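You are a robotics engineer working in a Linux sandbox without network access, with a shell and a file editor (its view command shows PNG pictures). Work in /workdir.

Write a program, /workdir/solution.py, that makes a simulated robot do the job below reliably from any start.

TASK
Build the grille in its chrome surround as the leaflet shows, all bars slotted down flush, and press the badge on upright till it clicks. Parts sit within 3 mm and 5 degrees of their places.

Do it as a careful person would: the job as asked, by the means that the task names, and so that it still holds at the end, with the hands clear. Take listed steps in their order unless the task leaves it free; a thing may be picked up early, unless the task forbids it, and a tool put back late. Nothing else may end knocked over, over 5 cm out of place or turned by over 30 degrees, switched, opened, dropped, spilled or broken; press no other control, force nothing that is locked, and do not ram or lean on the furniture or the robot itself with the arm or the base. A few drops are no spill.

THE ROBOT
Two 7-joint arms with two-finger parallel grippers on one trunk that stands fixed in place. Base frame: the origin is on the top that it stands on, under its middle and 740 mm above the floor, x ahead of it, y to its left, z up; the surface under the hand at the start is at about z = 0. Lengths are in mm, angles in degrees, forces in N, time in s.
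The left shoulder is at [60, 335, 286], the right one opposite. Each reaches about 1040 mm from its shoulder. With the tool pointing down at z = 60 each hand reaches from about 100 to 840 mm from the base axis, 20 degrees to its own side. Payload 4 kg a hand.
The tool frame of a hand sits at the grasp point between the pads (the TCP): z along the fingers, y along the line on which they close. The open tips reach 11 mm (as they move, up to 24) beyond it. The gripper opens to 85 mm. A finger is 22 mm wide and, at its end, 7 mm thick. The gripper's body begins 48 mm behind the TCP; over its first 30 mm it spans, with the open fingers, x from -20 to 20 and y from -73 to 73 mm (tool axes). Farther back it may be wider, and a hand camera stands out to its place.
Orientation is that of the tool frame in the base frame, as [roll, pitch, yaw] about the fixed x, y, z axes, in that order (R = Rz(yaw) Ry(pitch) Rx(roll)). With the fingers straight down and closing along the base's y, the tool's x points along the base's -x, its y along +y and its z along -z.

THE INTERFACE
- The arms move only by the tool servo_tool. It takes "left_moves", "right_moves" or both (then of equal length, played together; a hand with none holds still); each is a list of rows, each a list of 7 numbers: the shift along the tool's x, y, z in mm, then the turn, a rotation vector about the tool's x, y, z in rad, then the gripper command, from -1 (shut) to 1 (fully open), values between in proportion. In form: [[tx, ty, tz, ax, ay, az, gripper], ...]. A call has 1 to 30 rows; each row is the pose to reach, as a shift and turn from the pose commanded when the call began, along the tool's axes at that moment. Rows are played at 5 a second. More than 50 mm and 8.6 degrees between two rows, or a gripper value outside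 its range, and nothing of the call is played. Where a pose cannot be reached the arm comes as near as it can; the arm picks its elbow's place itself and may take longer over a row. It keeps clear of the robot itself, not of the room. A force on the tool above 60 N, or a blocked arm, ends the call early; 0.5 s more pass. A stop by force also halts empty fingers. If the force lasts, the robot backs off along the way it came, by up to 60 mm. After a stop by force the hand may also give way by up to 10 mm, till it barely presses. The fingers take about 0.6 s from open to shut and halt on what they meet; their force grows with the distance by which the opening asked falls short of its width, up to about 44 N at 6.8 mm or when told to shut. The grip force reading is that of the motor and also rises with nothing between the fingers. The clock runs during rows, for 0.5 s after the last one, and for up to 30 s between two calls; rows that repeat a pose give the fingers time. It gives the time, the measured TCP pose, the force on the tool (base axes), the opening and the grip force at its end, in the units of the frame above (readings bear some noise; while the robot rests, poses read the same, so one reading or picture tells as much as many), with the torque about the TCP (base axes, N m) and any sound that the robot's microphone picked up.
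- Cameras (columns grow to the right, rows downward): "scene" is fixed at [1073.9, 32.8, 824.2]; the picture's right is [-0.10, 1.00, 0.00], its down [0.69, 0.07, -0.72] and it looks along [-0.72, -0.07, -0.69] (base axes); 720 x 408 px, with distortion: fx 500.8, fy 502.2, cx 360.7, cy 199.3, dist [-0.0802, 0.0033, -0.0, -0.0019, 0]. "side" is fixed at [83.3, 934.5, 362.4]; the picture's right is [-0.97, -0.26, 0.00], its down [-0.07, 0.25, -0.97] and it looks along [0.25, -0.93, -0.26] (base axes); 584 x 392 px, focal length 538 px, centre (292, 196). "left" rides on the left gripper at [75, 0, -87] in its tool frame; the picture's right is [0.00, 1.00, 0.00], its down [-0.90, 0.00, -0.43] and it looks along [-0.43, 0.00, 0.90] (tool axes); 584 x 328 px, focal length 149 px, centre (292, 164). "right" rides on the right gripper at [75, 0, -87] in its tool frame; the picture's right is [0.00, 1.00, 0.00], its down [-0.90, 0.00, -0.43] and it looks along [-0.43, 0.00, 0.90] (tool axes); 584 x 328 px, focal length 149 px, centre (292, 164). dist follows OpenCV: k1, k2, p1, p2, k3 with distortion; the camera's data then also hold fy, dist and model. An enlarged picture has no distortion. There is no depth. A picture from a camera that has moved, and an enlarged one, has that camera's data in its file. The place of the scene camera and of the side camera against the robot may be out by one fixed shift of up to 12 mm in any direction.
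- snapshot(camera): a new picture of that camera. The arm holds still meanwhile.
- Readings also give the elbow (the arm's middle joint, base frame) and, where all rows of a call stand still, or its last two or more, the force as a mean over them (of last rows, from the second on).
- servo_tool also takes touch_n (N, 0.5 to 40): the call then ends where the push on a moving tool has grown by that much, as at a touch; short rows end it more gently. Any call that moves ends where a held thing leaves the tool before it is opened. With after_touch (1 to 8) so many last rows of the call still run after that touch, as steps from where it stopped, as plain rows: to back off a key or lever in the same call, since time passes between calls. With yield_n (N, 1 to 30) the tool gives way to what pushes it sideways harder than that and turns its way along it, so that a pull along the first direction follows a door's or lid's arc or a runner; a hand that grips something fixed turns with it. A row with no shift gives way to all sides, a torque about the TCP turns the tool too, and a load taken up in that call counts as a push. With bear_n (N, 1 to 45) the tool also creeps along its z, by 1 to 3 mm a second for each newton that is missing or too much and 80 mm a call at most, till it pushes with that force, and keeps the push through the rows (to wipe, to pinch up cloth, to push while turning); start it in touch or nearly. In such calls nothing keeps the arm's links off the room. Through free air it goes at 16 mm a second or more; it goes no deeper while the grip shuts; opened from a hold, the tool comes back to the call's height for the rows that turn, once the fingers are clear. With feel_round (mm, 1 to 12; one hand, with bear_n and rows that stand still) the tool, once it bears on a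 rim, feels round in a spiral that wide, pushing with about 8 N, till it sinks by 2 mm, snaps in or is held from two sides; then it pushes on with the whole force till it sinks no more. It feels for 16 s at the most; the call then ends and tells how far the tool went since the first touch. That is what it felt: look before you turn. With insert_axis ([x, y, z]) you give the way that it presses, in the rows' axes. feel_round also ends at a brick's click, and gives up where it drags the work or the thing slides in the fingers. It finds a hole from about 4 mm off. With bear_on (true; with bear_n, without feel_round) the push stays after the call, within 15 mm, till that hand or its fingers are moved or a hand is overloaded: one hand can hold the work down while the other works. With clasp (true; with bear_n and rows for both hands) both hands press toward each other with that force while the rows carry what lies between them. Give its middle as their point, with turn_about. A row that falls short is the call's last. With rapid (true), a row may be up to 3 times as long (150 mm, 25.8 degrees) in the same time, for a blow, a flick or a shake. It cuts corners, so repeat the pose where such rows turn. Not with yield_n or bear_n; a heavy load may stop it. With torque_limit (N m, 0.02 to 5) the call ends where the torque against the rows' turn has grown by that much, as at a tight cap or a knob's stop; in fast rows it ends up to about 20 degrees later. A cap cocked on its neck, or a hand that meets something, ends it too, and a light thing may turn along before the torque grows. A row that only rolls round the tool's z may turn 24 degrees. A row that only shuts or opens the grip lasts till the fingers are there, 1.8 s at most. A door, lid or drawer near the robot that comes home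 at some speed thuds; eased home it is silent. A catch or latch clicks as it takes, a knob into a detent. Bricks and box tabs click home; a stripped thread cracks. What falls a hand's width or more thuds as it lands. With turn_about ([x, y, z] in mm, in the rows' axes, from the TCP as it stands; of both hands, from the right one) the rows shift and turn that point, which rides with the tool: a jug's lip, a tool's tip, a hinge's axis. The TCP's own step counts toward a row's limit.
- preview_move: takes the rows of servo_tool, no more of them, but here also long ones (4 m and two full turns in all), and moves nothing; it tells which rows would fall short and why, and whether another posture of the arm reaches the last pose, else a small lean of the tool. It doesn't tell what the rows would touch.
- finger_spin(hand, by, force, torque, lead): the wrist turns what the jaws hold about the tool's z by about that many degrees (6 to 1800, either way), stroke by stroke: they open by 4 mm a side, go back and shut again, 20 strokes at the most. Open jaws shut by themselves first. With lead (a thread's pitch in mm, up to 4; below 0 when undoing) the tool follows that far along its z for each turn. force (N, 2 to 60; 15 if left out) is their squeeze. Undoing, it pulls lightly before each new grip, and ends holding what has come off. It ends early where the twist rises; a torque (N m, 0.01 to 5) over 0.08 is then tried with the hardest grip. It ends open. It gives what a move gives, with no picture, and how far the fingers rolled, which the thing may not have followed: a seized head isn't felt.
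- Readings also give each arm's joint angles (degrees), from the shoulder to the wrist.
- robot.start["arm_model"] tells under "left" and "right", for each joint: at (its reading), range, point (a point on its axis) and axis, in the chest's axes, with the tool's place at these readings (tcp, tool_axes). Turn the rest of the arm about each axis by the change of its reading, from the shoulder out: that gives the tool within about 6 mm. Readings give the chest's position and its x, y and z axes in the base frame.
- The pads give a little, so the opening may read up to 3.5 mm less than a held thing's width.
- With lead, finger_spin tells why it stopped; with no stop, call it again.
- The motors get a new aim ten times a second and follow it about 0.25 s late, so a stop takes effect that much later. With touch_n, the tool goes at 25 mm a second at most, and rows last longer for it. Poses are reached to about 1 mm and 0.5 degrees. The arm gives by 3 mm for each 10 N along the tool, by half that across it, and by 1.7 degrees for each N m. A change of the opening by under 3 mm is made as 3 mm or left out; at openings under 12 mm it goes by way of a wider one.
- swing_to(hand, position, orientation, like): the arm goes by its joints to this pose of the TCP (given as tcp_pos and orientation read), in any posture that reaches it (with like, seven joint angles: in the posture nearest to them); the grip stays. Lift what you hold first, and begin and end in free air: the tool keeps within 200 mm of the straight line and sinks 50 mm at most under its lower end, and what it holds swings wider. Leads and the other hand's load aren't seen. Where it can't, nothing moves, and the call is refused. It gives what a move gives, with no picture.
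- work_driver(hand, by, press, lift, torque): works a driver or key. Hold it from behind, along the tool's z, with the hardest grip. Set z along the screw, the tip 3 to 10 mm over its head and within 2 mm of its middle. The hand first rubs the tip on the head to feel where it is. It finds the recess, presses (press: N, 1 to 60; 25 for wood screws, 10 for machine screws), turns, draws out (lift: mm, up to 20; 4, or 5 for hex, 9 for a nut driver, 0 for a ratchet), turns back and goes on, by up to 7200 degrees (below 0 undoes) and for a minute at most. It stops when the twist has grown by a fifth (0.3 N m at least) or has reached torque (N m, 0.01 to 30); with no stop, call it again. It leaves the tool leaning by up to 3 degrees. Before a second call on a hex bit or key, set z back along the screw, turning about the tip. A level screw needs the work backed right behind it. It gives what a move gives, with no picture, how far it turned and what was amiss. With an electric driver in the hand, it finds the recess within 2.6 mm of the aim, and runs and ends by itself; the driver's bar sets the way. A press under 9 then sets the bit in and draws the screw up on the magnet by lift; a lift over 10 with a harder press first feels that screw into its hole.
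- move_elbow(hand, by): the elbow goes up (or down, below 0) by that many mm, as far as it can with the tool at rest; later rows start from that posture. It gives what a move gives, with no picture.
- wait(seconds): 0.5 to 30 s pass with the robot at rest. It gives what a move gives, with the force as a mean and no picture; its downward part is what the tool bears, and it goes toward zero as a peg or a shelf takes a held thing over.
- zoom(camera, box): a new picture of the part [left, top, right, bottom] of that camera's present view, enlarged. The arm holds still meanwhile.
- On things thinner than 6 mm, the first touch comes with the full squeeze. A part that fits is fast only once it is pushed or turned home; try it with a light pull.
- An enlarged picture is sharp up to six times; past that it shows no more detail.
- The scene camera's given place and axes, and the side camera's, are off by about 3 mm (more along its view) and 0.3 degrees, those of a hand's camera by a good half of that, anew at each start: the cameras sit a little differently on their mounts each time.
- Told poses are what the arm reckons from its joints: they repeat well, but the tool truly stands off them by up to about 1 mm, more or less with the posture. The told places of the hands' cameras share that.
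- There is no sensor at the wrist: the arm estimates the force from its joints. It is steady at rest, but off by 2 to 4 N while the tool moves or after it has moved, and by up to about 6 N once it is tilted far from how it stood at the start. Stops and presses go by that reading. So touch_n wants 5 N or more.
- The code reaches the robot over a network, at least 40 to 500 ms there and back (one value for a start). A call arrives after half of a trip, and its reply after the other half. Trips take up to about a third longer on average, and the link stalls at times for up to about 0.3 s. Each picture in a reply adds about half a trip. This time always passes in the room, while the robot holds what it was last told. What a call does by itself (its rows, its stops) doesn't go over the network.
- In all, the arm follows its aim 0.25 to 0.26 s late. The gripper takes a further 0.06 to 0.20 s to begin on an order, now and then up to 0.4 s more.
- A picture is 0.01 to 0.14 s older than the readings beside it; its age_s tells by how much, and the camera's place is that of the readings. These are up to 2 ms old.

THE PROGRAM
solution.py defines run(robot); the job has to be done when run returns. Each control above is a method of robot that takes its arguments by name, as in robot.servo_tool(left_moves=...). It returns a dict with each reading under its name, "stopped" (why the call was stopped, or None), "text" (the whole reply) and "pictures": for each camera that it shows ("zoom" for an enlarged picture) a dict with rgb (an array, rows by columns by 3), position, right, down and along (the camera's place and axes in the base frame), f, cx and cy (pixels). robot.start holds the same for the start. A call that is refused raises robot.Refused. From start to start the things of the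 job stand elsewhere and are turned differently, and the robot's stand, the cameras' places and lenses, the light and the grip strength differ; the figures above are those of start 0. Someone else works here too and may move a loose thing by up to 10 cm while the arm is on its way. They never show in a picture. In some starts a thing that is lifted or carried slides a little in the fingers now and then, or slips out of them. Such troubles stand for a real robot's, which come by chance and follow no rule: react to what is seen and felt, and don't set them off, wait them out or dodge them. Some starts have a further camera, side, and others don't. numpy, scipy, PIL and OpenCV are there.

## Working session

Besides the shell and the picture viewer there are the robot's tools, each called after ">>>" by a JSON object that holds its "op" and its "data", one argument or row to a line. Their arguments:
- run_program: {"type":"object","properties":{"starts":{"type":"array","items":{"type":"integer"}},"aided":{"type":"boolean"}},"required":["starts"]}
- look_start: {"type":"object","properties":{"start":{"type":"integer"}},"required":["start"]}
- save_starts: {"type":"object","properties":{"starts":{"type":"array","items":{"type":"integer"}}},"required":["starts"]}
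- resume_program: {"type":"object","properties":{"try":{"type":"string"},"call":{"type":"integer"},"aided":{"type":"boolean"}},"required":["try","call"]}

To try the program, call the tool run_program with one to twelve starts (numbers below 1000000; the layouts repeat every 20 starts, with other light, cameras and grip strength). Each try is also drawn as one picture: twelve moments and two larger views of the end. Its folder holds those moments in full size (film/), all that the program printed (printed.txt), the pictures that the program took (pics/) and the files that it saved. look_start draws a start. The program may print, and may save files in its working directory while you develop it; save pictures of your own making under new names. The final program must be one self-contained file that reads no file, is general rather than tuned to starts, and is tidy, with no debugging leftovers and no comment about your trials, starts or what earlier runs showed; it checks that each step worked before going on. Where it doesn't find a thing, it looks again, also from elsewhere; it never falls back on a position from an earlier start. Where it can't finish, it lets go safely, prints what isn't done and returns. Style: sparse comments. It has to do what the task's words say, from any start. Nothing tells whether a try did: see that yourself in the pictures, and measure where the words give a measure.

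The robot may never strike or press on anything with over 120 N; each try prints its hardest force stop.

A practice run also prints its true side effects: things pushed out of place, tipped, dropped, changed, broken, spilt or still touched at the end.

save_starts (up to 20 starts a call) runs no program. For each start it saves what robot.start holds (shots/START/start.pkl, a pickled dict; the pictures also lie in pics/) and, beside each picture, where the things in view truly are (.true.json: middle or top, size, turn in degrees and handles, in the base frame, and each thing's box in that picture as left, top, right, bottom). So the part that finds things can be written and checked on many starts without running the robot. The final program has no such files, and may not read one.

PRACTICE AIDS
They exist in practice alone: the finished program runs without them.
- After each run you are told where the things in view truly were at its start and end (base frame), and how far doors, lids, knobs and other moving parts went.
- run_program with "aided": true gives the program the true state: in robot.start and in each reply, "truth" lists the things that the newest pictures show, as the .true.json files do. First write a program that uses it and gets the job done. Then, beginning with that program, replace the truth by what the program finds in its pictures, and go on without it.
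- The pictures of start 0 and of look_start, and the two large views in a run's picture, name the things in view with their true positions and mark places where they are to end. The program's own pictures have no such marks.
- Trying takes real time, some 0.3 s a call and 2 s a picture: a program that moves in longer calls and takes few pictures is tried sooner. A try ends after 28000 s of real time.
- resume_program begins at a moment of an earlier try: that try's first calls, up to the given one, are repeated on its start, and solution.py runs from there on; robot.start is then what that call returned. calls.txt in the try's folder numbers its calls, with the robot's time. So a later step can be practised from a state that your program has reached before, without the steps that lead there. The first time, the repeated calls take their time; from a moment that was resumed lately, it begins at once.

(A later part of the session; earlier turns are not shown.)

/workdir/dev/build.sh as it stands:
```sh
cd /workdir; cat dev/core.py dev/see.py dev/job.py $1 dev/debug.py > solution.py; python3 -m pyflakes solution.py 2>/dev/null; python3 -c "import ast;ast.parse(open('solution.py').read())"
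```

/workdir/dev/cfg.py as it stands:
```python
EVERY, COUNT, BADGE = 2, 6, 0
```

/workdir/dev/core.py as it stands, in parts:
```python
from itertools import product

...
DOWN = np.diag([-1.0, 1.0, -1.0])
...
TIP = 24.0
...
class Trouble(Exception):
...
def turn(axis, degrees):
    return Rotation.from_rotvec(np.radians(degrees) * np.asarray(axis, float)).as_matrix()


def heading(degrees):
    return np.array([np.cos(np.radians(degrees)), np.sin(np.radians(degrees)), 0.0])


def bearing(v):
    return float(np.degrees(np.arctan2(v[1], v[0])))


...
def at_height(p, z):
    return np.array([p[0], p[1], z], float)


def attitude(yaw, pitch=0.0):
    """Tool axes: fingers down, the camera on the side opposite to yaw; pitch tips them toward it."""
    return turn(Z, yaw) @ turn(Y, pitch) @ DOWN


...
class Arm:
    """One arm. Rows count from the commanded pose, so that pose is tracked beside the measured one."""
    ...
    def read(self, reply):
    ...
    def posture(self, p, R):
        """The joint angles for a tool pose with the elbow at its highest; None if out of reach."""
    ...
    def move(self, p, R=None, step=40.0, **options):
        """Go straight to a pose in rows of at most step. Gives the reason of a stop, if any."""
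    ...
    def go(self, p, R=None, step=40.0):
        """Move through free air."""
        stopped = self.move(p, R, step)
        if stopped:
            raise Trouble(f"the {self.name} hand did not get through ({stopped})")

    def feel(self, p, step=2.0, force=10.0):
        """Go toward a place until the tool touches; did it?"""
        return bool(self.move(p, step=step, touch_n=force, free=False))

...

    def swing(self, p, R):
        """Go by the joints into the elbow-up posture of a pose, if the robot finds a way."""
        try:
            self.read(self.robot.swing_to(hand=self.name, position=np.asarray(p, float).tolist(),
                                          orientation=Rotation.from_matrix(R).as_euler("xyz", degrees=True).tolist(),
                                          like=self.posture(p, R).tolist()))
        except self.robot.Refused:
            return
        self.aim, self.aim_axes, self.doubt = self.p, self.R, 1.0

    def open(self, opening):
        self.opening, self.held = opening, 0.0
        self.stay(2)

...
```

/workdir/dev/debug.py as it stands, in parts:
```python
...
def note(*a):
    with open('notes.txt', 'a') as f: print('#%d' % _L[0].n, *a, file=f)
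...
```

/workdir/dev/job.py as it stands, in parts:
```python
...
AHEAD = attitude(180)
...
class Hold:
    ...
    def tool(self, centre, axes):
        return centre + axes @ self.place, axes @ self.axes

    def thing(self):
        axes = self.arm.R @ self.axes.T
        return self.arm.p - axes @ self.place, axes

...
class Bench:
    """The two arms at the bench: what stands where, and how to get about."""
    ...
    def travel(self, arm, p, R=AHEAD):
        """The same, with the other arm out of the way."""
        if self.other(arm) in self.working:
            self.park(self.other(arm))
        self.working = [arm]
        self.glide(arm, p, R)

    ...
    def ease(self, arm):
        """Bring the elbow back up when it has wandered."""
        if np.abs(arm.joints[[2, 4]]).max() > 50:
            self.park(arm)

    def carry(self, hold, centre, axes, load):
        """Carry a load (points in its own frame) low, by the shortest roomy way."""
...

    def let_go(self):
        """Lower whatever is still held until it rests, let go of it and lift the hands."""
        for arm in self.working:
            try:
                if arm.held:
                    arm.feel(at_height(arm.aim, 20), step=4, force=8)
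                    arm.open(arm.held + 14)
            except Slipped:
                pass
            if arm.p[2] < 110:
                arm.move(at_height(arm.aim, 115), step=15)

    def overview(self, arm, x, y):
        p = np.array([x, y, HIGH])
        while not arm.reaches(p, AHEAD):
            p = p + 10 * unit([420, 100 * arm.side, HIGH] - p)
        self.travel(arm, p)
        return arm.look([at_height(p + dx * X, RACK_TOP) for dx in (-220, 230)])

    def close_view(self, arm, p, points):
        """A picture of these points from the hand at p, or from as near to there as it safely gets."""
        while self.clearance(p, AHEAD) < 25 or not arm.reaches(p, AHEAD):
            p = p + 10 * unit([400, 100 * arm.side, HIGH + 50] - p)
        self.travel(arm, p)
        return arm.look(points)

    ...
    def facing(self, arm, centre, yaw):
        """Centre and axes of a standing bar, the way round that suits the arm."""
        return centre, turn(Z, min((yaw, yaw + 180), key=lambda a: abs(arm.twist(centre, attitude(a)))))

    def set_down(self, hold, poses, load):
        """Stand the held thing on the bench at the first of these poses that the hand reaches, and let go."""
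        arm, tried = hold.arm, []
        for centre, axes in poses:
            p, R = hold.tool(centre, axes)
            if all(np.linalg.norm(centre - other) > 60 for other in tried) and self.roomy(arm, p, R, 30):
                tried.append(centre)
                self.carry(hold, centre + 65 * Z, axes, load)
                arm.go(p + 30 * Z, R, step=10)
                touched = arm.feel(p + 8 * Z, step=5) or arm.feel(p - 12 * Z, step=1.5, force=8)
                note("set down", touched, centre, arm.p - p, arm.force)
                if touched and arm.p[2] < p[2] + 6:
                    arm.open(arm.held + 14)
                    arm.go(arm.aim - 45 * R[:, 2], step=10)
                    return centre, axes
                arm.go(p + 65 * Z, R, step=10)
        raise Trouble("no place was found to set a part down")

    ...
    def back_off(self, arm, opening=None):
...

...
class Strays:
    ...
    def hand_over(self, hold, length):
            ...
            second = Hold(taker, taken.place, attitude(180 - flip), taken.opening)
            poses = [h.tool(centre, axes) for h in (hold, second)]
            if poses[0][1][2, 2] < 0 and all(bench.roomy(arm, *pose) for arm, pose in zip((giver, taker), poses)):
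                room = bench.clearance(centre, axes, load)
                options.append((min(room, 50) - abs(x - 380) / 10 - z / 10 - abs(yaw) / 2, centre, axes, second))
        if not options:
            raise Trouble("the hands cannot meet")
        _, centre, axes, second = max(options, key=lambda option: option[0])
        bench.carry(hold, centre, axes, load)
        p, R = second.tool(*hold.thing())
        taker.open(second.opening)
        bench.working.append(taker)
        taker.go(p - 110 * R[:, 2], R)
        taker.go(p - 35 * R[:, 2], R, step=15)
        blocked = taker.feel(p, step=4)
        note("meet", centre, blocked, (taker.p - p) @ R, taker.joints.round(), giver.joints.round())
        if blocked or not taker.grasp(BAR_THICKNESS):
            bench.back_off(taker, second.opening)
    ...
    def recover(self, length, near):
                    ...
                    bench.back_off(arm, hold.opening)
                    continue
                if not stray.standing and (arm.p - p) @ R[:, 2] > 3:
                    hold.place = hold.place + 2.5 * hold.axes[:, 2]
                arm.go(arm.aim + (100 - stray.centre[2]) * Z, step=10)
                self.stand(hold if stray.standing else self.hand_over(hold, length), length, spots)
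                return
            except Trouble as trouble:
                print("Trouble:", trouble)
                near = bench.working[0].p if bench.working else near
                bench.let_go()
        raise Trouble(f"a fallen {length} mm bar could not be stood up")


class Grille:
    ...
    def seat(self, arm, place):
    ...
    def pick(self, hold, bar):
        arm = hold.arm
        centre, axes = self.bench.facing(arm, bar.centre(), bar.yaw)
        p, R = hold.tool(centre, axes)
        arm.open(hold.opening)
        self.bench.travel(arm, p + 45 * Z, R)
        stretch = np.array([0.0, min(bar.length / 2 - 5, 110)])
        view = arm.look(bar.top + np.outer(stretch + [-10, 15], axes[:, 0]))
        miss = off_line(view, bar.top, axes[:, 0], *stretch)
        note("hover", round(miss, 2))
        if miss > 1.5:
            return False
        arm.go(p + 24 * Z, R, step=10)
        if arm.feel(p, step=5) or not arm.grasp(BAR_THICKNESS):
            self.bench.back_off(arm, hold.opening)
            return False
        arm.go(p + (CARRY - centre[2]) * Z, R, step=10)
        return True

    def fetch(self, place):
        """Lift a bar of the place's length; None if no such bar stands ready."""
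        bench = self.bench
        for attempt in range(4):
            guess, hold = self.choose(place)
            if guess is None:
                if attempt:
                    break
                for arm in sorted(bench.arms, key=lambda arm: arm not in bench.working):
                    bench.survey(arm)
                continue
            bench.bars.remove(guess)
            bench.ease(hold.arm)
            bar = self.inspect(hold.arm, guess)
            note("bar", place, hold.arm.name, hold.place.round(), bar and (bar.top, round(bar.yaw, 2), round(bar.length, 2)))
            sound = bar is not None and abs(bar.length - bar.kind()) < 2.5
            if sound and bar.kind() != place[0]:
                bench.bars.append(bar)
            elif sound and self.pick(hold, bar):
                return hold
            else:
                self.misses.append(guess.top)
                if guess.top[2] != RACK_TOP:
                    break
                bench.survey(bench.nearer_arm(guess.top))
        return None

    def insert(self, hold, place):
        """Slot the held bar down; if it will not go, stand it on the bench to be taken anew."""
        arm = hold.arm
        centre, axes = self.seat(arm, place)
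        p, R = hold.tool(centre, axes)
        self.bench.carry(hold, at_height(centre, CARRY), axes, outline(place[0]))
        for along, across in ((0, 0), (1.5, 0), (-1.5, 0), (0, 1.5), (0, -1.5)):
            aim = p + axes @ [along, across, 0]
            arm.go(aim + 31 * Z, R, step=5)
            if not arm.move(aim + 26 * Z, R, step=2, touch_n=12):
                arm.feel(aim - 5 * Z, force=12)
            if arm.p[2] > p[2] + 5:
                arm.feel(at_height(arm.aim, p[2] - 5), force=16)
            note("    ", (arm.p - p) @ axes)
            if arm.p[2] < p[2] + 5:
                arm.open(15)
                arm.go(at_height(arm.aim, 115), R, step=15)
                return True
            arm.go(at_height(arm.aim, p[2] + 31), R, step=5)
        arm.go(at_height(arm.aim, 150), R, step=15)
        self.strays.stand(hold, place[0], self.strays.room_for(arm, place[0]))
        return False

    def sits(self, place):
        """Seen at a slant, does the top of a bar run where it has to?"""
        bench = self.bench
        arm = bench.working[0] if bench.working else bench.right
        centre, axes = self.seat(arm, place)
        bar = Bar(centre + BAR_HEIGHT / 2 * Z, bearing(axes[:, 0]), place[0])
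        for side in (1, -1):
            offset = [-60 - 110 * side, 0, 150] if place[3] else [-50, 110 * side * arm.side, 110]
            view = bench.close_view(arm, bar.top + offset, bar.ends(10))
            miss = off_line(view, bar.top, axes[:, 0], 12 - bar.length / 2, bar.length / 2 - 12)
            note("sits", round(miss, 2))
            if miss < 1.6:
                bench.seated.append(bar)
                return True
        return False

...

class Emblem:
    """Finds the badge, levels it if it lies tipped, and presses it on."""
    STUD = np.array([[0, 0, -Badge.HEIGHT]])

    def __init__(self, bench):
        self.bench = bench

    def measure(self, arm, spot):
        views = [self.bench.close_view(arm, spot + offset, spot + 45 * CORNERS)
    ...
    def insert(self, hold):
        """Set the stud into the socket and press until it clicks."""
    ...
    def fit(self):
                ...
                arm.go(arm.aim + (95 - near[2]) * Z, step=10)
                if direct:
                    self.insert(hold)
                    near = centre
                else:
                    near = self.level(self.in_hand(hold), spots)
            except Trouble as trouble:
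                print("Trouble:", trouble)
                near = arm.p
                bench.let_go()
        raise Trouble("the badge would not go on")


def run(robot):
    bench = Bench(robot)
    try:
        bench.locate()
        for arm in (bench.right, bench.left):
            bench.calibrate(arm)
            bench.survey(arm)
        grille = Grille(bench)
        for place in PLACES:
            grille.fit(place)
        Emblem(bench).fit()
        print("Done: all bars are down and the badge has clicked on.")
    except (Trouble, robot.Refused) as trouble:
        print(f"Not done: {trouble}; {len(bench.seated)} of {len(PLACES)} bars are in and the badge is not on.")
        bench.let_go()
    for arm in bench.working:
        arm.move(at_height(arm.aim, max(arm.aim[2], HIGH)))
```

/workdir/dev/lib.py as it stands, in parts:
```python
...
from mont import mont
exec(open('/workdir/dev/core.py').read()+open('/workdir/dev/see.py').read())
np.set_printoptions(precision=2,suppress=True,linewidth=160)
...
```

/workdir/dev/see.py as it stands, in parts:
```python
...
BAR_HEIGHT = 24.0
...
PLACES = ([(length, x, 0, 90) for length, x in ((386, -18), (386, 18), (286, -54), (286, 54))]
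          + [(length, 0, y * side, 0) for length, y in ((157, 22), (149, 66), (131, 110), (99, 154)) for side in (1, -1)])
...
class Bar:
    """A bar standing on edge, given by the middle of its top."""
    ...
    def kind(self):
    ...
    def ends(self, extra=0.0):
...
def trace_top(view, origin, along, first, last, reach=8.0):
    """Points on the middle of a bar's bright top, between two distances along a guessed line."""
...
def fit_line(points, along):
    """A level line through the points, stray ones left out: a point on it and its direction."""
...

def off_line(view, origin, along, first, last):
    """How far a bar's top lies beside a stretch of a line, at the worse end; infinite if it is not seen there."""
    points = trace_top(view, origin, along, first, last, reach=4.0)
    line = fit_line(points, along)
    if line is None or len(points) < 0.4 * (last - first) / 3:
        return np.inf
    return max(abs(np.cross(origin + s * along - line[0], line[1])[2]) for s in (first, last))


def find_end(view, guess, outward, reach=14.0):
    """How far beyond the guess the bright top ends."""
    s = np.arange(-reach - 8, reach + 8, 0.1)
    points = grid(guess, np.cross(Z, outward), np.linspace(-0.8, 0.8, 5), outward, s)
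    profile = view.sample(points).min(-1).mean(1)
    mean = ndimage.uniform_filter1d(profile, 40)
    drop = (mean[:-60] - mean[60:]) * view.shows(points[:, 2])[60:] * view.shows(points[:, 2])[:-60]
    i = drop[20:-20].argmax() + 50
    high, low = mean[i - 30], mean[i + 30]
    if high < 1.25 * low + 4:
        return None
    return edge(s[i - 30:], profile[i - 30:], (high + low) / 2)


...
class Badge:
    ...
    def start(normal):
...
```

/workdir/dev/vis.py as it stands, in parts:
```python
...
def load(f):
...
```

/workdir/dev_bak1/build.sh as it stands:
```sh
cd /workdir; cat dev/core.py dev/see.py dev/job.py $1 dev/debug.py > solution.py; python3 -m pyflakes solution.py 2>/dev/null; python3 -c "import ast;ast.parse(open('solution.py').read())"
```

View /tmp/a.png

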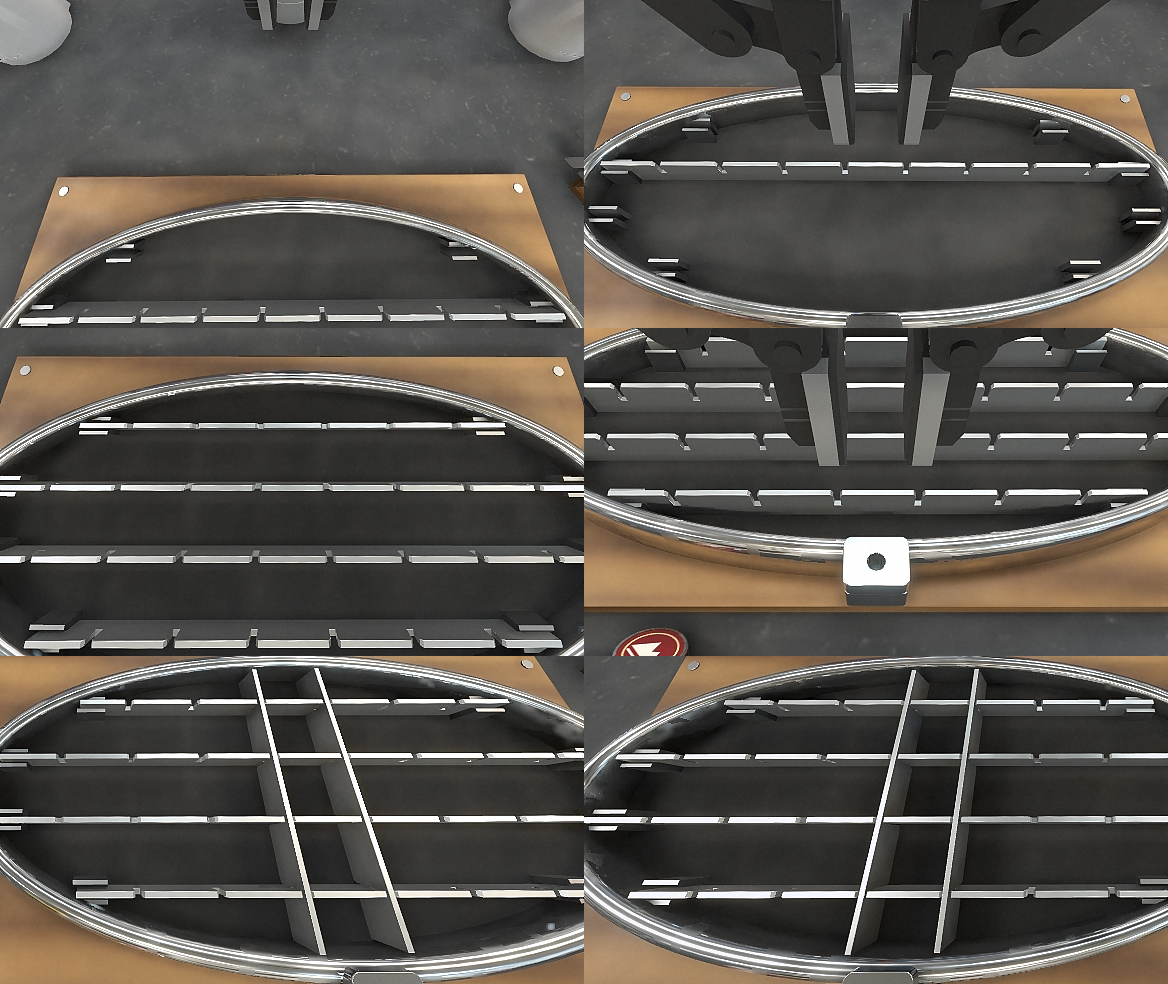

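```bash
cd /workdir; grep -E "^(30[5-9]|31[0-9]|32[0-2]) (servo|swing)" runs/015_start14/log.txt | cut -c1-130 | sed 's/\.[0-9]\b//g; s/F\[.*j\[/j[/'; echo; grep -E "^(22[0-9]|23[0-9]|24[0-9]|25[0-3]) (servo|swing)" runs/015_start14/log.txt | grep " l " | cut -c1-130 | sed 's/\.[0-9]\b//g; s/F\[.*j\[/j[/'
```

```text
305 servo 570 r p[439, 0, 190] o[-180, -0, 0] j[56, 33, 24, 86, -14, 64, -29]   
307 servo 572 l p[380, 520, 324] o[179, 0, -0] j[-159, -44, -74, 92, 138, -100, -98]  
308 servo 574 r p[438, -0, 325] o[-180, -0, 0] j[56, 28, 27, 69, -12, 86, -31]   
309 servo 579 r p[379, -519, 324] o[-180, -0, 0] j[11, 11, 52, 95, -9, 78, 42]   
310 swing 582 r p[379, -519, 364] o[-180, -0, 0] j[-29, 8, 3, 87, 0, 85, 31] {'hand':
311 servo 585 l p[210, 294, 324] o[179, -0, 0] j[-104, -52, -30, 119, 155, -108, -105]
312 servo 587 l p[211, 294, 223] o[179, -0, 0] j[-106, -57, -38, 135, 148, -95, -100]
314 servo 588 l p[211, 294, 224] o[179, -0, 0] j[-106, -57, -38, 135, 148, -95, -100]
315 servo 590 l p[212, 294, 325] o[179, -0, 0] j[-104, -52, -30, 118, 155, -108, -105]
316 servo 592 l p[238, 295, 324] o[-180, 14, 0] j[-112, -50, -51, 110, 156, -110, -11
317 servo 595 l p[238, 296, 85] o[-179, 15, 0] j[-122, -69, -78, 137, 128, -86, -102] 
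319 servo 597 l p[238, 295, 64] o[-179, 15, 0] j[-123, -71, -81, 138, 124, -84, -101] 
320 servo 598 l p[238, 295, 40] o[-179, 15, 0] j[-124, -75, -85, 139, 119, -84, -99] 
321 servo 600 l p[238, 295, 39] o[-179, 15, 0] j[-124, -75, -85, 139, 119, -84, -99] 
322 servo 602 l p[238, 295, 87] o[-179, 15, 0] j[-122, -68, -78, 137, 128, -85, -103]

223 servo 407 l p[310, -85, 324] o[180, 0, -0] j[39, 28, -33, 71, 15, 85, -70]   
224 servo 409 l p[312, -85, 300] o[180, 0, -0] j[39, 29, -33, 75, 15, 81, -71]   
226 servo 411 l p[296, 135, 299] o[179, -0, 0] j[12, 2, -29, 106, 1, 72, -40]   
228 servo 413 l p[303, 24, 300] o[180, -0, 0] j[26, 15, -33, 93, 9, 74, -60]   
230 servo 416 l p[303, 24, 325] o[179, -0, 0] j[26, 14, -33, 90, 8, 79, -60]   
231 servo 420 l p[379, 519, 325] o[-179, -0, 0] j[-24, 9, 8, 94, -1, 78, 32]   
234 servo 424 l p[379, 519, 325] o[-179, -0, 0] j[-24, 9, 8, 94, -1, 78, 32]   
236 servo 430 l p[353, 24, 326] o[-179, 1, 2] j[25, 19, -28, 83, 8, 82, -56]   
237 servo 433 l p[353, 24, 114] o[-179, 1, 2] j[29, 33, -24, 105, 16, 46, -64]   
238 servo 435 l p[352, 24, 98] o[179, 1, 3] j[29, 34, -23, 107, 17, 44, -65]   
239 servo 437 l p[353, 24, 72] o[179, 1, 3] j[30, 37, -22, 108, 18, 40, -66] {'touch_n'
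240 servo 439 l p[352, 24, 64] o[179, 1, 3] j[31, 38, -21, 108, 19, 38, -66] {'touch_n':
241 servo 440 l p[352, 24, 64] o[179, 1, 3] j[31, 38, -21, 108, 19, 38, -66]   
242 servo 443 l p[352, 24, 119] o[179, 1, 3] j[29, 32, -24, 105, 15, 47, -63]   
243 servo 446 l p[367, 19, 132] o[-155, 0, -95] j[35, 28, -31, 120, 62, 39, -17]   
244 servo 450 l p[380, 14, 144] o[-135, 0, -180] j[-22, 46, -58, 125, 153, -10, 7]  
250 servo 463 l p[380, 14, 144] o[-135, 0, -179] j[-22, 46, -58, 125, 153, -9, 7]   
251 servo 465 l p[380, 49, 180] o[-135, 0, -179] j[-31, 39, -61, 125, 152, -19, 7]   
252 servo 467 l p[379, 50, 325] o[-135, 0, -179] j[-44, 18, -68, 112, 147, -48, -1]   
253 servo 471 l p[380, 306, 323] o[-159, -0, -81] j[-92, -40, -50, 116, 137, -77, -48
```

```bash
cd /workdir; cat > dev/e7.py <<'E'

def run(robot):
    B = Bench.__new__(Bench)
    import pickle
    st = dict(robot.start); s0 = pickle.load(open('/workdir/shots/14/start.pkl', 'rb'))
    st.setdefault('arm_model', s0['arm_model']); st['pictures'] = s0['pictures']; robot.start = st
    A = Arm(robot, 'left'); A.opening = 38
    def show(t): print(t, A.p.round(), A.joints.round(), A.reply['left_elbow'])
    def swing(p, R):
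        try:
            A.read(robot.swing_to(hand='left', position=list(map(float, p)), orientation=Rotation.from_matrix(R).as_euler('xyz', degrees=True).tolist(), like=A.posture(np.array(p), R).tolist())); A.aim, A.aim_axes = A.p, A.R; show('swung'); return True
        except robot.Refused as e: print('refused', str(e)[:200])
    show('start')
    swing([380, 520, 365], AHEAD)
    A.read(robot.move_elbow(hand='left', by=300)); show('elbow')
    for p, R in (([380, 520, 365], AHEAD), ([520, 450, 450], AHEAD), ([600, 400, 500], attitude(180, 45)), ([380, 520, 365], AHEAD)):
        swing(p, R)
    for cam in (0, 180):
        A.go(np.array([380, 14, 325.]), attitude(cam - 1)); A.go(np.array([380, 14, 144.])); show('down')
        A.read(robot.move_elbow(hand='left', by=300)); show('elbow')
        for t in (25, 45):
            A.go(A.aim, turn(X, -t) @ attitude(cam), step=25); show(t)
            A.read(robot.move_elbow(hand='left', by=300)); show('elbow')
        A.go(A.aim, attitude(cam - 1), step=25); show('back')
E
sh dev/build.sh dev/e7.py; grep -E "^25[3-6] " runs/015_start14/log.txt | cut -c1-60; sed -n '253,256p' runs/015_start14/calls.txt | cut -c1-100
```

```text
253 servo 471.2 l p[380.6, 306.9, 323.7] o[-159.6, -0.3, -81
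254 servo 474.6 l p[380.3, 520.4, 324.7] o[179.8, 0.1, -0.2]
255 servo 478.3 r p[445.9, -271.9, 96.5] o[-179.8, -0.1, 0.0
256 servo 480.5 r p[445.3, -272.8, 61.6] o[-179.8, 0.0, 0.0]
253 471.2 s servo_tool
254 474.6 s servo_tool
255 478.3 s servo_tool
256 480.5 s servo_tool
```

>>> {"op": "resume_program", "data": {
  "try": "015_start14",
  "call": 254
}}

```text
start 14: the program ran to its end; ended at 540 s after 24 calls; force stops 0; side effects: grille long0 is still touched; picture: runs/016_start14/film.png
truly, at the start (base frame, mm): long grille bar middle [324.0, -342.0, 20.0], turned 8.0 degrees; long grille bar middle [328.0, -375.0, 20.0], turned 8.0 degrees; long grille bar middle [333.0, -408.0, 20.0], turned 8.0 degrees; long grille bar middle [337.0, -440.0, 20.0], turned 8.0 degrees; grille cross bar middle [232.0, 361.0, 20.0], turned 1.0 degrees; grille cross bar middle [232.0, 328.0, 20.0], turned 1.0 degrees; grille cross bar middle [232.0, 295.0, 20.0], turned 1.0 degrees; grille cross bar middle [233.0, 262.0, 20.0], turned 1.0 degrees; grille cross bar middle [446.0, 406.0, 20.0], turned 29.0 degrees; grille cross bar middle [462.0, 377.0, 20.0], turned 29.0 degrees; grille cross bar middle [478.0, 349.0, 20.0], turned 29.0 degrees; grille cross bar middle [494.0, 320.0, 20.0], turned 29.0 degrees; grille badge middle [510.0, 143.0, 11.0], turned -153.0 degrees; drilled block middle [505.0, -170.0, 9.0], turned -90.0 degrees; grille leaflet middle [654.0, 0.0, 133.0], turned -90.0 degrees; slotted block middle [470.0, 363.0, 9.0], turned 29.0 degrees
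truly, at the end (base frame, mm): long grille bar middle [382.0, 4.0, 127.0], turned 177.0 degrees; long grille bar middle [317.0, -1.0, 28.0], turned -90.0 degrees; long grille bar middle [333.0, -408.0, 20.0], turned 8.0 degrees; long grille bar middle [353.0, 0.0, 28.0], turned 90.0 degrees; grille cross bar middle [232.0, 361.0, 20.0], turned 1.0 degrees; grille cross bar middle [232.0, 328.0, 20.0], turned 1.0 degrees; grille cross bar middle [232.0, 295.0, 20.0], turned 1.0 degrees; grille cross bar middle [233.0, 262.0, 20.0], turned 1.0 degrees; grille cross bar middle [446.0, 406.0, 20.0], turned 29.0 degrees; grille cross bar middle [462.0, 377.0, 20.0], turned 29.0 degrees; grille cross bar middle [478.0, 349.0, 20.0], turned 29.0 degrees; grille cross bar middle [494.0, 320.0, 20.0], turned 29.0 degrees; grille badge middle [510.0, 143.0, 11.0], turned -153.0 degrees; drilled block middle [505.0, -170.0, 9.0], turned -90.0 degrees; grille leaflet middle [654.0, 0.0, 133.0], turned -90.0 degrees; slotted block middle [232.0, 312.0, 9.0], turned 1.0 degrees
start [380. 520. 325.] [-159.  -44.  -74.   92.  138. -100.  -98.] [331.1, 214.1, 585.9]
refused it found no way there; nothing moved
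elbow [380. 520. 324.] [-171.  -14. -125.   92.  168.  -80. -132.] [167.1, 298.0, 692.2]
swung [381. 520. 365.] [-30.   8.   1.  87.   0.  85.  31.] [109.0, 365.0, 701.9]
swung [520. 450. 450.] [-15.  25.   0.  48.   0. 107.  15.] [229.2, 380.2, 668.0]
swung [600. 400. 500.] [-16.   2.  -4.  85. -11.  49.  16.] [74.2, 339.0, 705.9]
swung [380. 520. 365.] [-30.   8.   1.  87.  -0.  85.  31.] [107.9, 364.1, 702.0]
down [380.  11. 149.] [ 20.  35. -38.  99.  25.  55. 114.] [285.2, 257.0, 634.0]
elbow [381.  11. 148.] [ 32.  31. -19.  99.  12.  52. 125.] [244.1, 224.0, 649.1]
25 [380.  15. 145.] [  2.  30. -38. 116.  -5.  26. 150.] [266.0, 330.1, 653.1]
elbow [380.  15. 145.] [  7.  28. -31. 116. -14.  26. 159.] [254.0, 312.9, 659.0]
45 [381.  14. 144.] [-24.  47. -61. 125. -10.   9. 170.] [337.0, 461.1, 575.0]
elbow [381.  14. 144.] [-24.  47. -61. 125. -10.   9. 170.] [336.1, 460.0, 575.0]
back [380.  13. 144.] [ 28.  32. -25.  99.  17.  53. 121.] [260.0, 231.0, 643.0]
down [380.  13. 148.] [ 52.  29.  12. 100.  -8.  51. -36.] [189.1, 171.9, 654.2]
elbow [381.  13. 148.] [ 52.  29.  12. 100.  -8.  51. -36.] [189.1, 171.9, 654.2]
25 [380.  16. 144.] [ 24.  24.  -8. 117. -37.  31.  -0.] [221.0, 264.0, 668.9]
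elbow [380.  16. 144.] [ 24.  24.  -8. 117. -37.  31.  -0.] [221.0, 264.0, 668.9]
45 [380.  15. 144.] [-13.  38. -42. 126. -65.  20.  42.] [304.1, 395.9, 622.0]
elbow [380.  15. 144.] [  5.  31. -16. 126. -78.  35.  53.] [274.9, 318.0, 648.1]
back [380.  14. 145.] [ 63.  31.  27. 100. -17.  53. -28.] [165.1, 139.0, 646.1]
```

```bash
cd /workdir/dev; cat > ed.py <<'E'
class F:
    def __init__(s, f): s.f='/workdir/dev/'+f; s.t=open(s.f).read()
    def r(s, a, b):
        assert s.t.count(a)==1, (s.t.count(a), a); s.t=s.t.replace(a,b); open(s.f,'w').write(s.t)
    def between(s, a, b, new):
        assert s.t.count(a)==1, (s.t.count(a), a); i=s.t.index(a); j=s.t.index(b,i+1); s.t=s.t[:i]+new+s.t[j:]; open(s.f,'w').write(s.t)
core, see, job = F('core.py'), F('see.py'), F('job.py')
E
python3 - <<'E'
from ed import *
core.between("    def swing(self","    def open(",'''    def swing(self, p, R):
        """Go by the joints into the elbow-up posture of a pose, if the robot finds a way."""
        angles = Rotation.from_matrix(R).as_euler("xyz", degrees=True)
        for _ in range(3):
            try:
                self.read(self.robot.swing_to(hand=self.name, position=p.tolist(), orientation=angles.tolist(),
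                                              like=self.posture(p, R).tolist()))
                break
            except self.robot.Refused:
                self.read(self.robot.move_elbow(hand=self.name, by=300))
        self.aim, self.aim_axes, self.doubt = self.p, self.R, 1.0

''')
see.between("def off_line(","def find_end(",'''def off_line(view, origin, along, first, last):
    """How far a bar's top appears left of a stretch of a line, at its two ends; infinite if it is not seen there."""
    points = trace_top(view, origin, along, first, last, reach=4.0)
    line = fit_line(points, along)
    if line is None or len(points) < 0.4 * (last - first) / 3:
        return np.full(2, np.inf)
    return np.array([np.cross(origin + s * along - line[0], line[1])[2] for s in (first, last)])


''')
job.r("miss = off_line(view, bar.top, axes[:, 0], *stretch)","miss = np.abs(off_line(view, bar.top, axes[:, 0], *stretch)).max()")
job.r("abs(bar.length - bar.kind()) < 2.5","abs(bar.length - 1.3 - bar.kind()) < 2.3")
job.r('''            if arm.p[2] > p[2] + 5:
                arm.feel(at_height(arm.aim, p[2] - 5), force=16)''','''            if arm.p[2] > p[2] + 4:
                arm.feel(at_height(arm.aim, p[2] - 5), force=16)''')
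job.r('''            if arm.p[2] < p[2] + 5:
                arm.open(15)''','''            if arm.p[2] < p[2] + 9:
                arm.open(15)''')
job.r("if touched and arm.p[2] < p[2] + 6:","if touched and arm.p[2] < p[2] + 11:")
job.between("    def sits(self","class Emblem",'''    def looks_flush(self, arm, bar):
        """Two slanting views tell how high the bar's top runs, and how far aside."""
        along, across, offsets, slants = heading(bar.yaw), heading(bar.yaw + 90), [], []
        for offset in ([-125, 0, 150], [40, 0, 150]) if bar.length > 200 else ([-50, -100, 110], [-50, 100, 110]):
            view = self.bench.close_view(arm, bar.top + offset, bar.ends(10))
            offsets.append(off_line(view, bar.top, along, 12 - bar.length / 2, bar.length / 2 - 12))
            slants.append([1, (bar.top - view.position) @ across / (view.position - bar.top)[2]])
        note("looks", np.isfinite(offsets).all() and np.linalg.solve(slants, offsets).ravel())
        return np.isfinite(offsets).all() and np.abs(np.linalg.solve(slants, offsets)).max() < 2.5

    def feels_flush(self, arm, bar):
        """Press the bar down with the shut fingertips; does it end at the right height?"""
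        R = self.bench.facing(arm, bar.top, bar.yaw)[1] @ DOWN
        arm.open(0.0)
        for s in (0, -0.33, 0.33):
            p = bar.top + s * bar.length * heading(bar.yaw) + TIP * Z
            self.bench.travel(arm, p + 35 * Z, R)
            arm.feel(p - 8 * Z, force=12)
            height = arm.p[2] - p[2]
            note("feels", height)
            self.bench.back_off(arm)
            if abs(height) > 2.2:
                return False
        return True

    def sits(self, place, near):
        """Is the bar that was let go near here down in its place?"""
        arm = self.bench.working[0] if self.bench.working else self.bench.right
        centre, axes = self.seat(arm, place)
        bar = Bar(centre + BAR_HEIGHT / 2 * Z, bearing(axes[:, 0]), place[0])
        if np.linalg.norm((near - centre)[:2]) < 30 and (self.looks_flush(arm, bar) or self.feels_flush(arm, bar)):
            self.bench.seated.append(bar)
            return True
        return False

    def fit(self, place):
        bench, loose = self.bench, None
        for _ in range(10):
            bench.snags = []
            try:
                if loose is None:
                    hold = self.fetch(place)
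                    if hold is None or self.insert(hold, place):
                        loose = bench.last_place()
                elif self.sits(place, loose):
                    return
                else:
                    self.strays.recover(place[0], loose)
                    loose = None
            except Trouble as trouble:
                loose = bench.last_place() if loose is None else loose
                bench.let_go(trouble)
        raise Trouble(f"a {place[0]} mm bar would not go in")


''')
job.between("    def let_go(self","    def overview(",'''    def last_place(self):
        return self.working[0].p if self.working else self.board.centre

    def let_go(self, trouble):
        """Lower whatever is still held until it rests, let go of it and take the hands away."""
        print("Trouble:", trouble)
        note("TROUBLE", trouble)
        for arm in self.working[::-1]:
            with suppress(Trouble):
                if arm.held:
                    arm.feel(at_height(arm.aim, 20), step=4, force=8)
                    arm.open(arm.held + 14)
            with suppress(Trouble):
                arm.move(at_height(arm.aim, max(arm.aim[2], 115)), step=15)
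                self.ease(arm)

''')
core.r("from itertools import product","from contextlib import suppress\nfrom itertools import product")
job.r('''                print("Trouble:", trouble)
                near = bench.working[0].p if bench.working else near
                bench.let_go()''','''                near = bench.last_place()
                bench.let_go(trouble)''')
job.r('''                print("Trouble:", trouble)
                near = arm.p
                bench.let_go()''','''                near = arm.p
                bench.let_go(trouble)''')
job.r('''        print(f"Not done: {trouble}; {len(bench.seated)} of {len(PLACES)} bars are in and the badge is not on.")
        bench.let_go()''','''        bench.let_go(trouble)
        print(f"Not done: {len(bench.seated)} of {len(PLACES)} bars are in, and the badge is not rightly on.")''')
job.r('''        bench.carry(hold, centre, axes, load)
        p, R = second.tool(*hold.thing())''','''        half_way = turn(axes[:, 0], -22 * giver.side * np.sign(axes[0, 0])) @ axes
        half_way = min((turn(axes[:, 0], d) @ axes for d in (-22, 22)), key=lambda a: (a @ hold.axes)[2, 2])
        bench.carry(hold, centre + 30 * Z, half_way, load)
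        giver.swing(*hold.tool(centre + 30 * Z, half_way))
        giver.go(*hold.tool(centre, axes), step=25)
        p, R = second.tool(*hold.thing())'''.replace("        half_way = turn(axes[:, 0], -22 * giver.side * np.sign(axes[0, 0])) @ axes\n",""))
E
cd ..; echo 'EVERY, COUNT, BADGE = 3, 12, 1' > dev/cfg.py; sh dev/build.sh "dev/cfg.py dev/e6.py"
```

```text
(no output)
```

>>> {"op": "run_program", "data": {
  "starts": [3,12,18],
  "aided": true
}}

```text
start 3: the program ran to its end; ended at 1408 s after 754 calls; force stops 1, the hardest at 60 N; side effects: none; picture: runs/017_start3/film.png
truly, at the start (base frame, mm): long grille bar middle [532.0, -434.0, 20.0], turned 10.0 degrees; long grille bar middle [538.0, -466.0, 20.0], turned 10.0 degrees; long grille bar middle [544.0, -499.0, 20.0], turned 10.0 degrees; long grille bar middle [550.0, -531.0, 20.0], turned 10.0 degrees; grille cross bar middle [223.0, 222.0, 20.0], turned -6.0 degrees; grille cross bar middle [220.0, 189.0, 20.0], turned -6.0 degrees; grille cross bar middle [216.0, 156.0, 20.0], turned -6.0 degrees; grille cross bar middle [213.0, 123.0, 20.0], turned -6.0 degrees; grille cross bar middle [370.0, 289.0, 20.0], turned 0.0 degrees; grille cross bar middle [369.0, 256.0, 20.0], turned 0.0 degrees; grille cross bar middle [369.0, 223.0, 20.0], turned 0.0 degrees; grille cross bar middle [369.0, 190.0, 20.0], turned 0.0 degrees; grille badge middle [464.0, -279.0, 10.0], turned 114.0 degrees; grille leaflet middle [647.0, -136.0, 133.0], turned -91.0 degrees; slotted block middle [541.0, -482.0, 9.0], turned 10.0 degrees; drilled block middle [505.0, -320.0, 9.0], turned -90.0 degrees
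truly, at the end (base frame, mm): long grille bar middle [281.0, -151.0, 28.0], turned 90.0 degrees; long grille bar middle [317.0, -151.0, 28.0], turned 90.0 degrees; long grille bar middle [389.0, -151.0, 28.0], turned 90.0 degrees; long grille bar middle [353.0, -151.0, 28.0], turned 90.0 degrees; grille cross bar middle [335.0, -217.0, 28.0], turned 0.0 degrees; grille cross bar middle [335.0, 3.0, 28.0], turned 0.0 degrees; grille cross bar middle [335.0, -129.0, 28.0], turned 0.0 degrees; grille cross bar middle [336.0, -40.0, 28.0], turned 180.0 degrees; grille cross bar middle [336.0, -261.0, 28.0], turned 0.0 degrees; grille cross bar middle [335.0, -173.0, 28.0], turned 0.0 degrees; grille cross bar middle [335.0, -305.0, 28.0], turned 0.0 degrees; grille cross bar middle [335.0, -85.0, 28.0], turned 0.0 degrees; grille badge middle [431.0, -150.0, 49.0], turned -90.0 degrees; drilled block middle [508.0, -318.0, 9.0], turned -87.0 degrees; grille leaflet middle [647.0, -136.0, 133.0], turned -91.0 degrees; slotted block middle [541.0, -483.0, 9.0], turned 10.0 degrees
Trouble: injected
Trouble: a part slipped out of the fingers
Trouble: injected
Trouble: injected
Trouble: the left hand did not get through (the arm fell short)
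Trouble: injected
Trouble: a part slipped out of the fingers
ALL DONE

start 12: the program ran to its end; ended at 1405 s after 705 calls; force stops 0; side effects: none; picture: runs/017_start12/film.png
truly, at the start (base frame, mm): long grille bar middle [359.0, -356.0, 20.0], turned 0.0 degrees; long grille bar middle [360.0, -389.0, 20.0], turned 0.0 degrees; long grille bar middle [360.0, -422.0, 20.0], turned 0.0 degrees; long grille bar middle [360.0, -455.0, 20.0], turned 0.0 degrees; grille cross bar middle [309.0, 312.0, 20.0], turned -5.0 degrees; grille cross bar middle [306.0, 279.0, 20.0], turned -5.0 degrees; grille cross bar middle [304.0, 246.0, 20.0], turned -5.0 degrees; grille cross bar middle [301.0, 213.0, 20.0], turned -5.0 degrees; grille cross bar middle [515.0, 321.0, 20.0], turned -29.0 degrees; grille cross bar middle [499.0, 292.0, 20.0], turned -29.0 degrees; grille cross bar middle [483.0, 264.0, 20.0], turned -29.0 degrees; grille cross bar middle [468.0, 235.0, 20.0], turned -29.0 degrees; grille badge middle [517.0, -512.0, 11.0], turned -167.0 degrees; slotted block middle [360.0, -406.0, 9.0], turned 0.0 degrees; drilled block middle [505.0, -270.0, 9.0], turned -90.0 degrees; grille leaflet middle [654.0, -100.0, 133.0], turned -90.0 degrees
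truly, at the end (base frame, mm): long grille bar middle [281.0, -100.0, 28.0], turned 90.0 degrees; long grille bar middle [317.0, -101.0, 28.0], turned -90.0 degrees; long grille bar middle [389.0, -100.0, 28.0], turned -90.0 degrees; long grille bar middle [353.0, -100.0, 28.0], turned 90.0 degrees; grille cross bar middle [335.0, -34.0, 28.0], turned 0.0 degrees; grille cross bar middle [335.0, 54.0, 28.0], turned 0.0 degrees; grille cross bar middle [335.0, -78.0, 28.0], turned 0.0 degrees; grille cross bar middle [335.0, 10.0, 28.0], turned 0.0 degrees; grille cross bar middle [335.0, -210.0, 28.0], turned 0.0 degrees; grille cross bar middle [335.0, -122.0, 28.0], turned 0.0 degrees; grille cross bar middle [336.0, -255.0, 28.0], turned 0.0 degrees; grille cross bar middle [335.0, -166.0, 28.0], turned 0.0 degrees; grille badge middle [577.0, -479.0, 11.0], turned 44.0 degrees; slotted block middle [305.0, 262.0, 9.0], turned -5.0 degrees; slotted block middle [360.0, -406.0, 9.0], turned 0.0 degrees; slotted block middle [491.0, 278.0, 9.0], turned -29.0 degrees
Trouble: injected
Trouble: injected
Trouble: injected
Trouble: injected
Trouble: a part slipped out of the fingers
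FAILED the badge was not found

start 18: the program crashed; ended at 824 s after 465 calls; force stops 0; side effects: grille cross0 is still touched; picture: runs/017_start18/film.png
truly, at the start (base frame, mm): long grille bar middle [285.0, -394.0, 20.0], turned 17.0 degrees; long grille bar middle [295.0, -425.0, 20.0], turned 17.0 degrees; long grille bar middle [304.0, -457.0, 20.0], turned 17.0 degrees; long grille bar middle [314.0, -488.0, 20.0], turned 17.0 degrees; grille cross bar middle [336.0, 274.0, 20.0], turned 5.0 degrees; grille cross bar middle [338.0, 241.0, 20.0], turned 5.0 degrees; grille cross bar middle [341.0, 208.0, 20.0], turned 5.0 degrees; grille cross bar middle [343.0, 175.0, 20.0], turned 5.0 degrees; grille cross bar middle [493.0, 318.0, 20.0], turned 25.0 degrees; grille cross bar middle [506.0, 288.0, 20.0], turned 25.0 degrees; grille cross bar middle [520.0, 258.0, 20.0], turned 25.0 degrees; grille cross bar middle [534.0, 228.0, 20.0], turned 25.0 degrees; grille badge middle [462.0, -209.0, 10.0], turned 88.0 degrees; slotted block middle [300.0, -441.0, 9.0], turned 17.0 degrees; drilled block middle [505.0, -270.0, 9.0], turned -90.0 degrees; grille leaflet middle [663.0, -95.0, 133.0], turned -89.0 degrees
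truly, at the end (base frame, mm): long grille bar middle [281.0, -101.0, 28.0], turned 90.0 degrees; long grille bar middle [317.0, -101.0, 28.0], turned 90.0 degrees; long grille bar middle [389.0, -101.0, 28.0], turned 90.0 degrees; long grille bar middle [353.0, -101.0, 28.0], turned 90.0 degrees; grille cross bar middle [336.0, -35.0, 28.0], turned 0.0 degrees; grille cross bar middle [338.0, 241.0, 99.0], turned 4.0 degrees; grille cross bar middle [336.0, -79.0, 28.0], turned 0.0 degrees; grille cross bar middle [335.0, 10.0, 28.0], turned 0.0 degrees; grille cross bar middle [335.0, -211.0, 28.0], turned 0.0 degrees; grille cross bar middle [336.0, -123.0, 28.0], turned 0.0 degrees; grille cross bar middle [520.0, 258.0, 20.0], turned 25.0 degrees; grille cross bar middle [336.0, -167.0, 28.0], turned 0.0 degrees; grille badge middle [462.0, -209.0, 10.0], turned 88.0 degrees; slotted block middle [339.0, 224.0, 9.0], turned 4.0 degrees; slotted block middle [513.0, 273.0, 9.0], turned 25.0 degrees; slotted block middle [299.0, -440.0, 9.0], turned 17.0 degrees
Trouble: injected
Trouble: injected
Trouble: injected
Trouble: a part slipped out of the fingers
Trouble: a part slipped out of the fingers
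Traceback (most recent call last):
  File "solution.py", line 1628, in run
    _run(_L[0])
    ~~~~^^^^^^^
  File "solution.py", line 1585, in run
    G.fit(place)
    ~~~~~^^^^^^^
  File "solution.py", line 1393, in fit
    self.strays.recover(place[0], loose)
    ~~~~~~~~~~~~~~~~~~~^^^^^^^^^^^^^^^^^
  File "solution.py", line 1233, in recover
    self.stand(hold if stray.standing else self.hand_over(hold, length), length, spots)
    ~~~~~~~~~~^^^^^^^^^^^^^^^^^^^^^^^^^^^^^^^^^^^^^^^^^^^^^^^^^^^^^^^^^^^^^^^^^^^^^^^^^
  File "solution.py", line 1196, in stand
    centre, axes = self.bench.set_down(hold, poses, outline(length))
                   ~~~~~~~~~~~~~~~~~~~^^^^^^^^^^^^^^^^^^^^^^^^^^^^^^
  File "solution.py", line 1028, in set_down
    self.carry(hold, centre + 65 * Z, axes, load)
    ~~~~~~~~~~^^^^^^^^^^^^^^^^^^^^^^^^^^^^^^^^^^^
  File "solution.py", line 1578, in dropping
    A.read(robot.servo_tool(**{A.name + '_moves': rows.tolist()})); A.aim, A.aim_axes, A.opening, A.held = A.p, A.R, A.held + 12, 0
           ~~~~~~~~~~~~~~~~^^^^^^^^^^^^^^^^^^^^^^^^^^^^^^^^^^^^^^
  File "solution.py", line 1601, in call
    r = fn(**kw); s.n += 1
Refused: row 3 steps farther than a row can; nothing moved
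```

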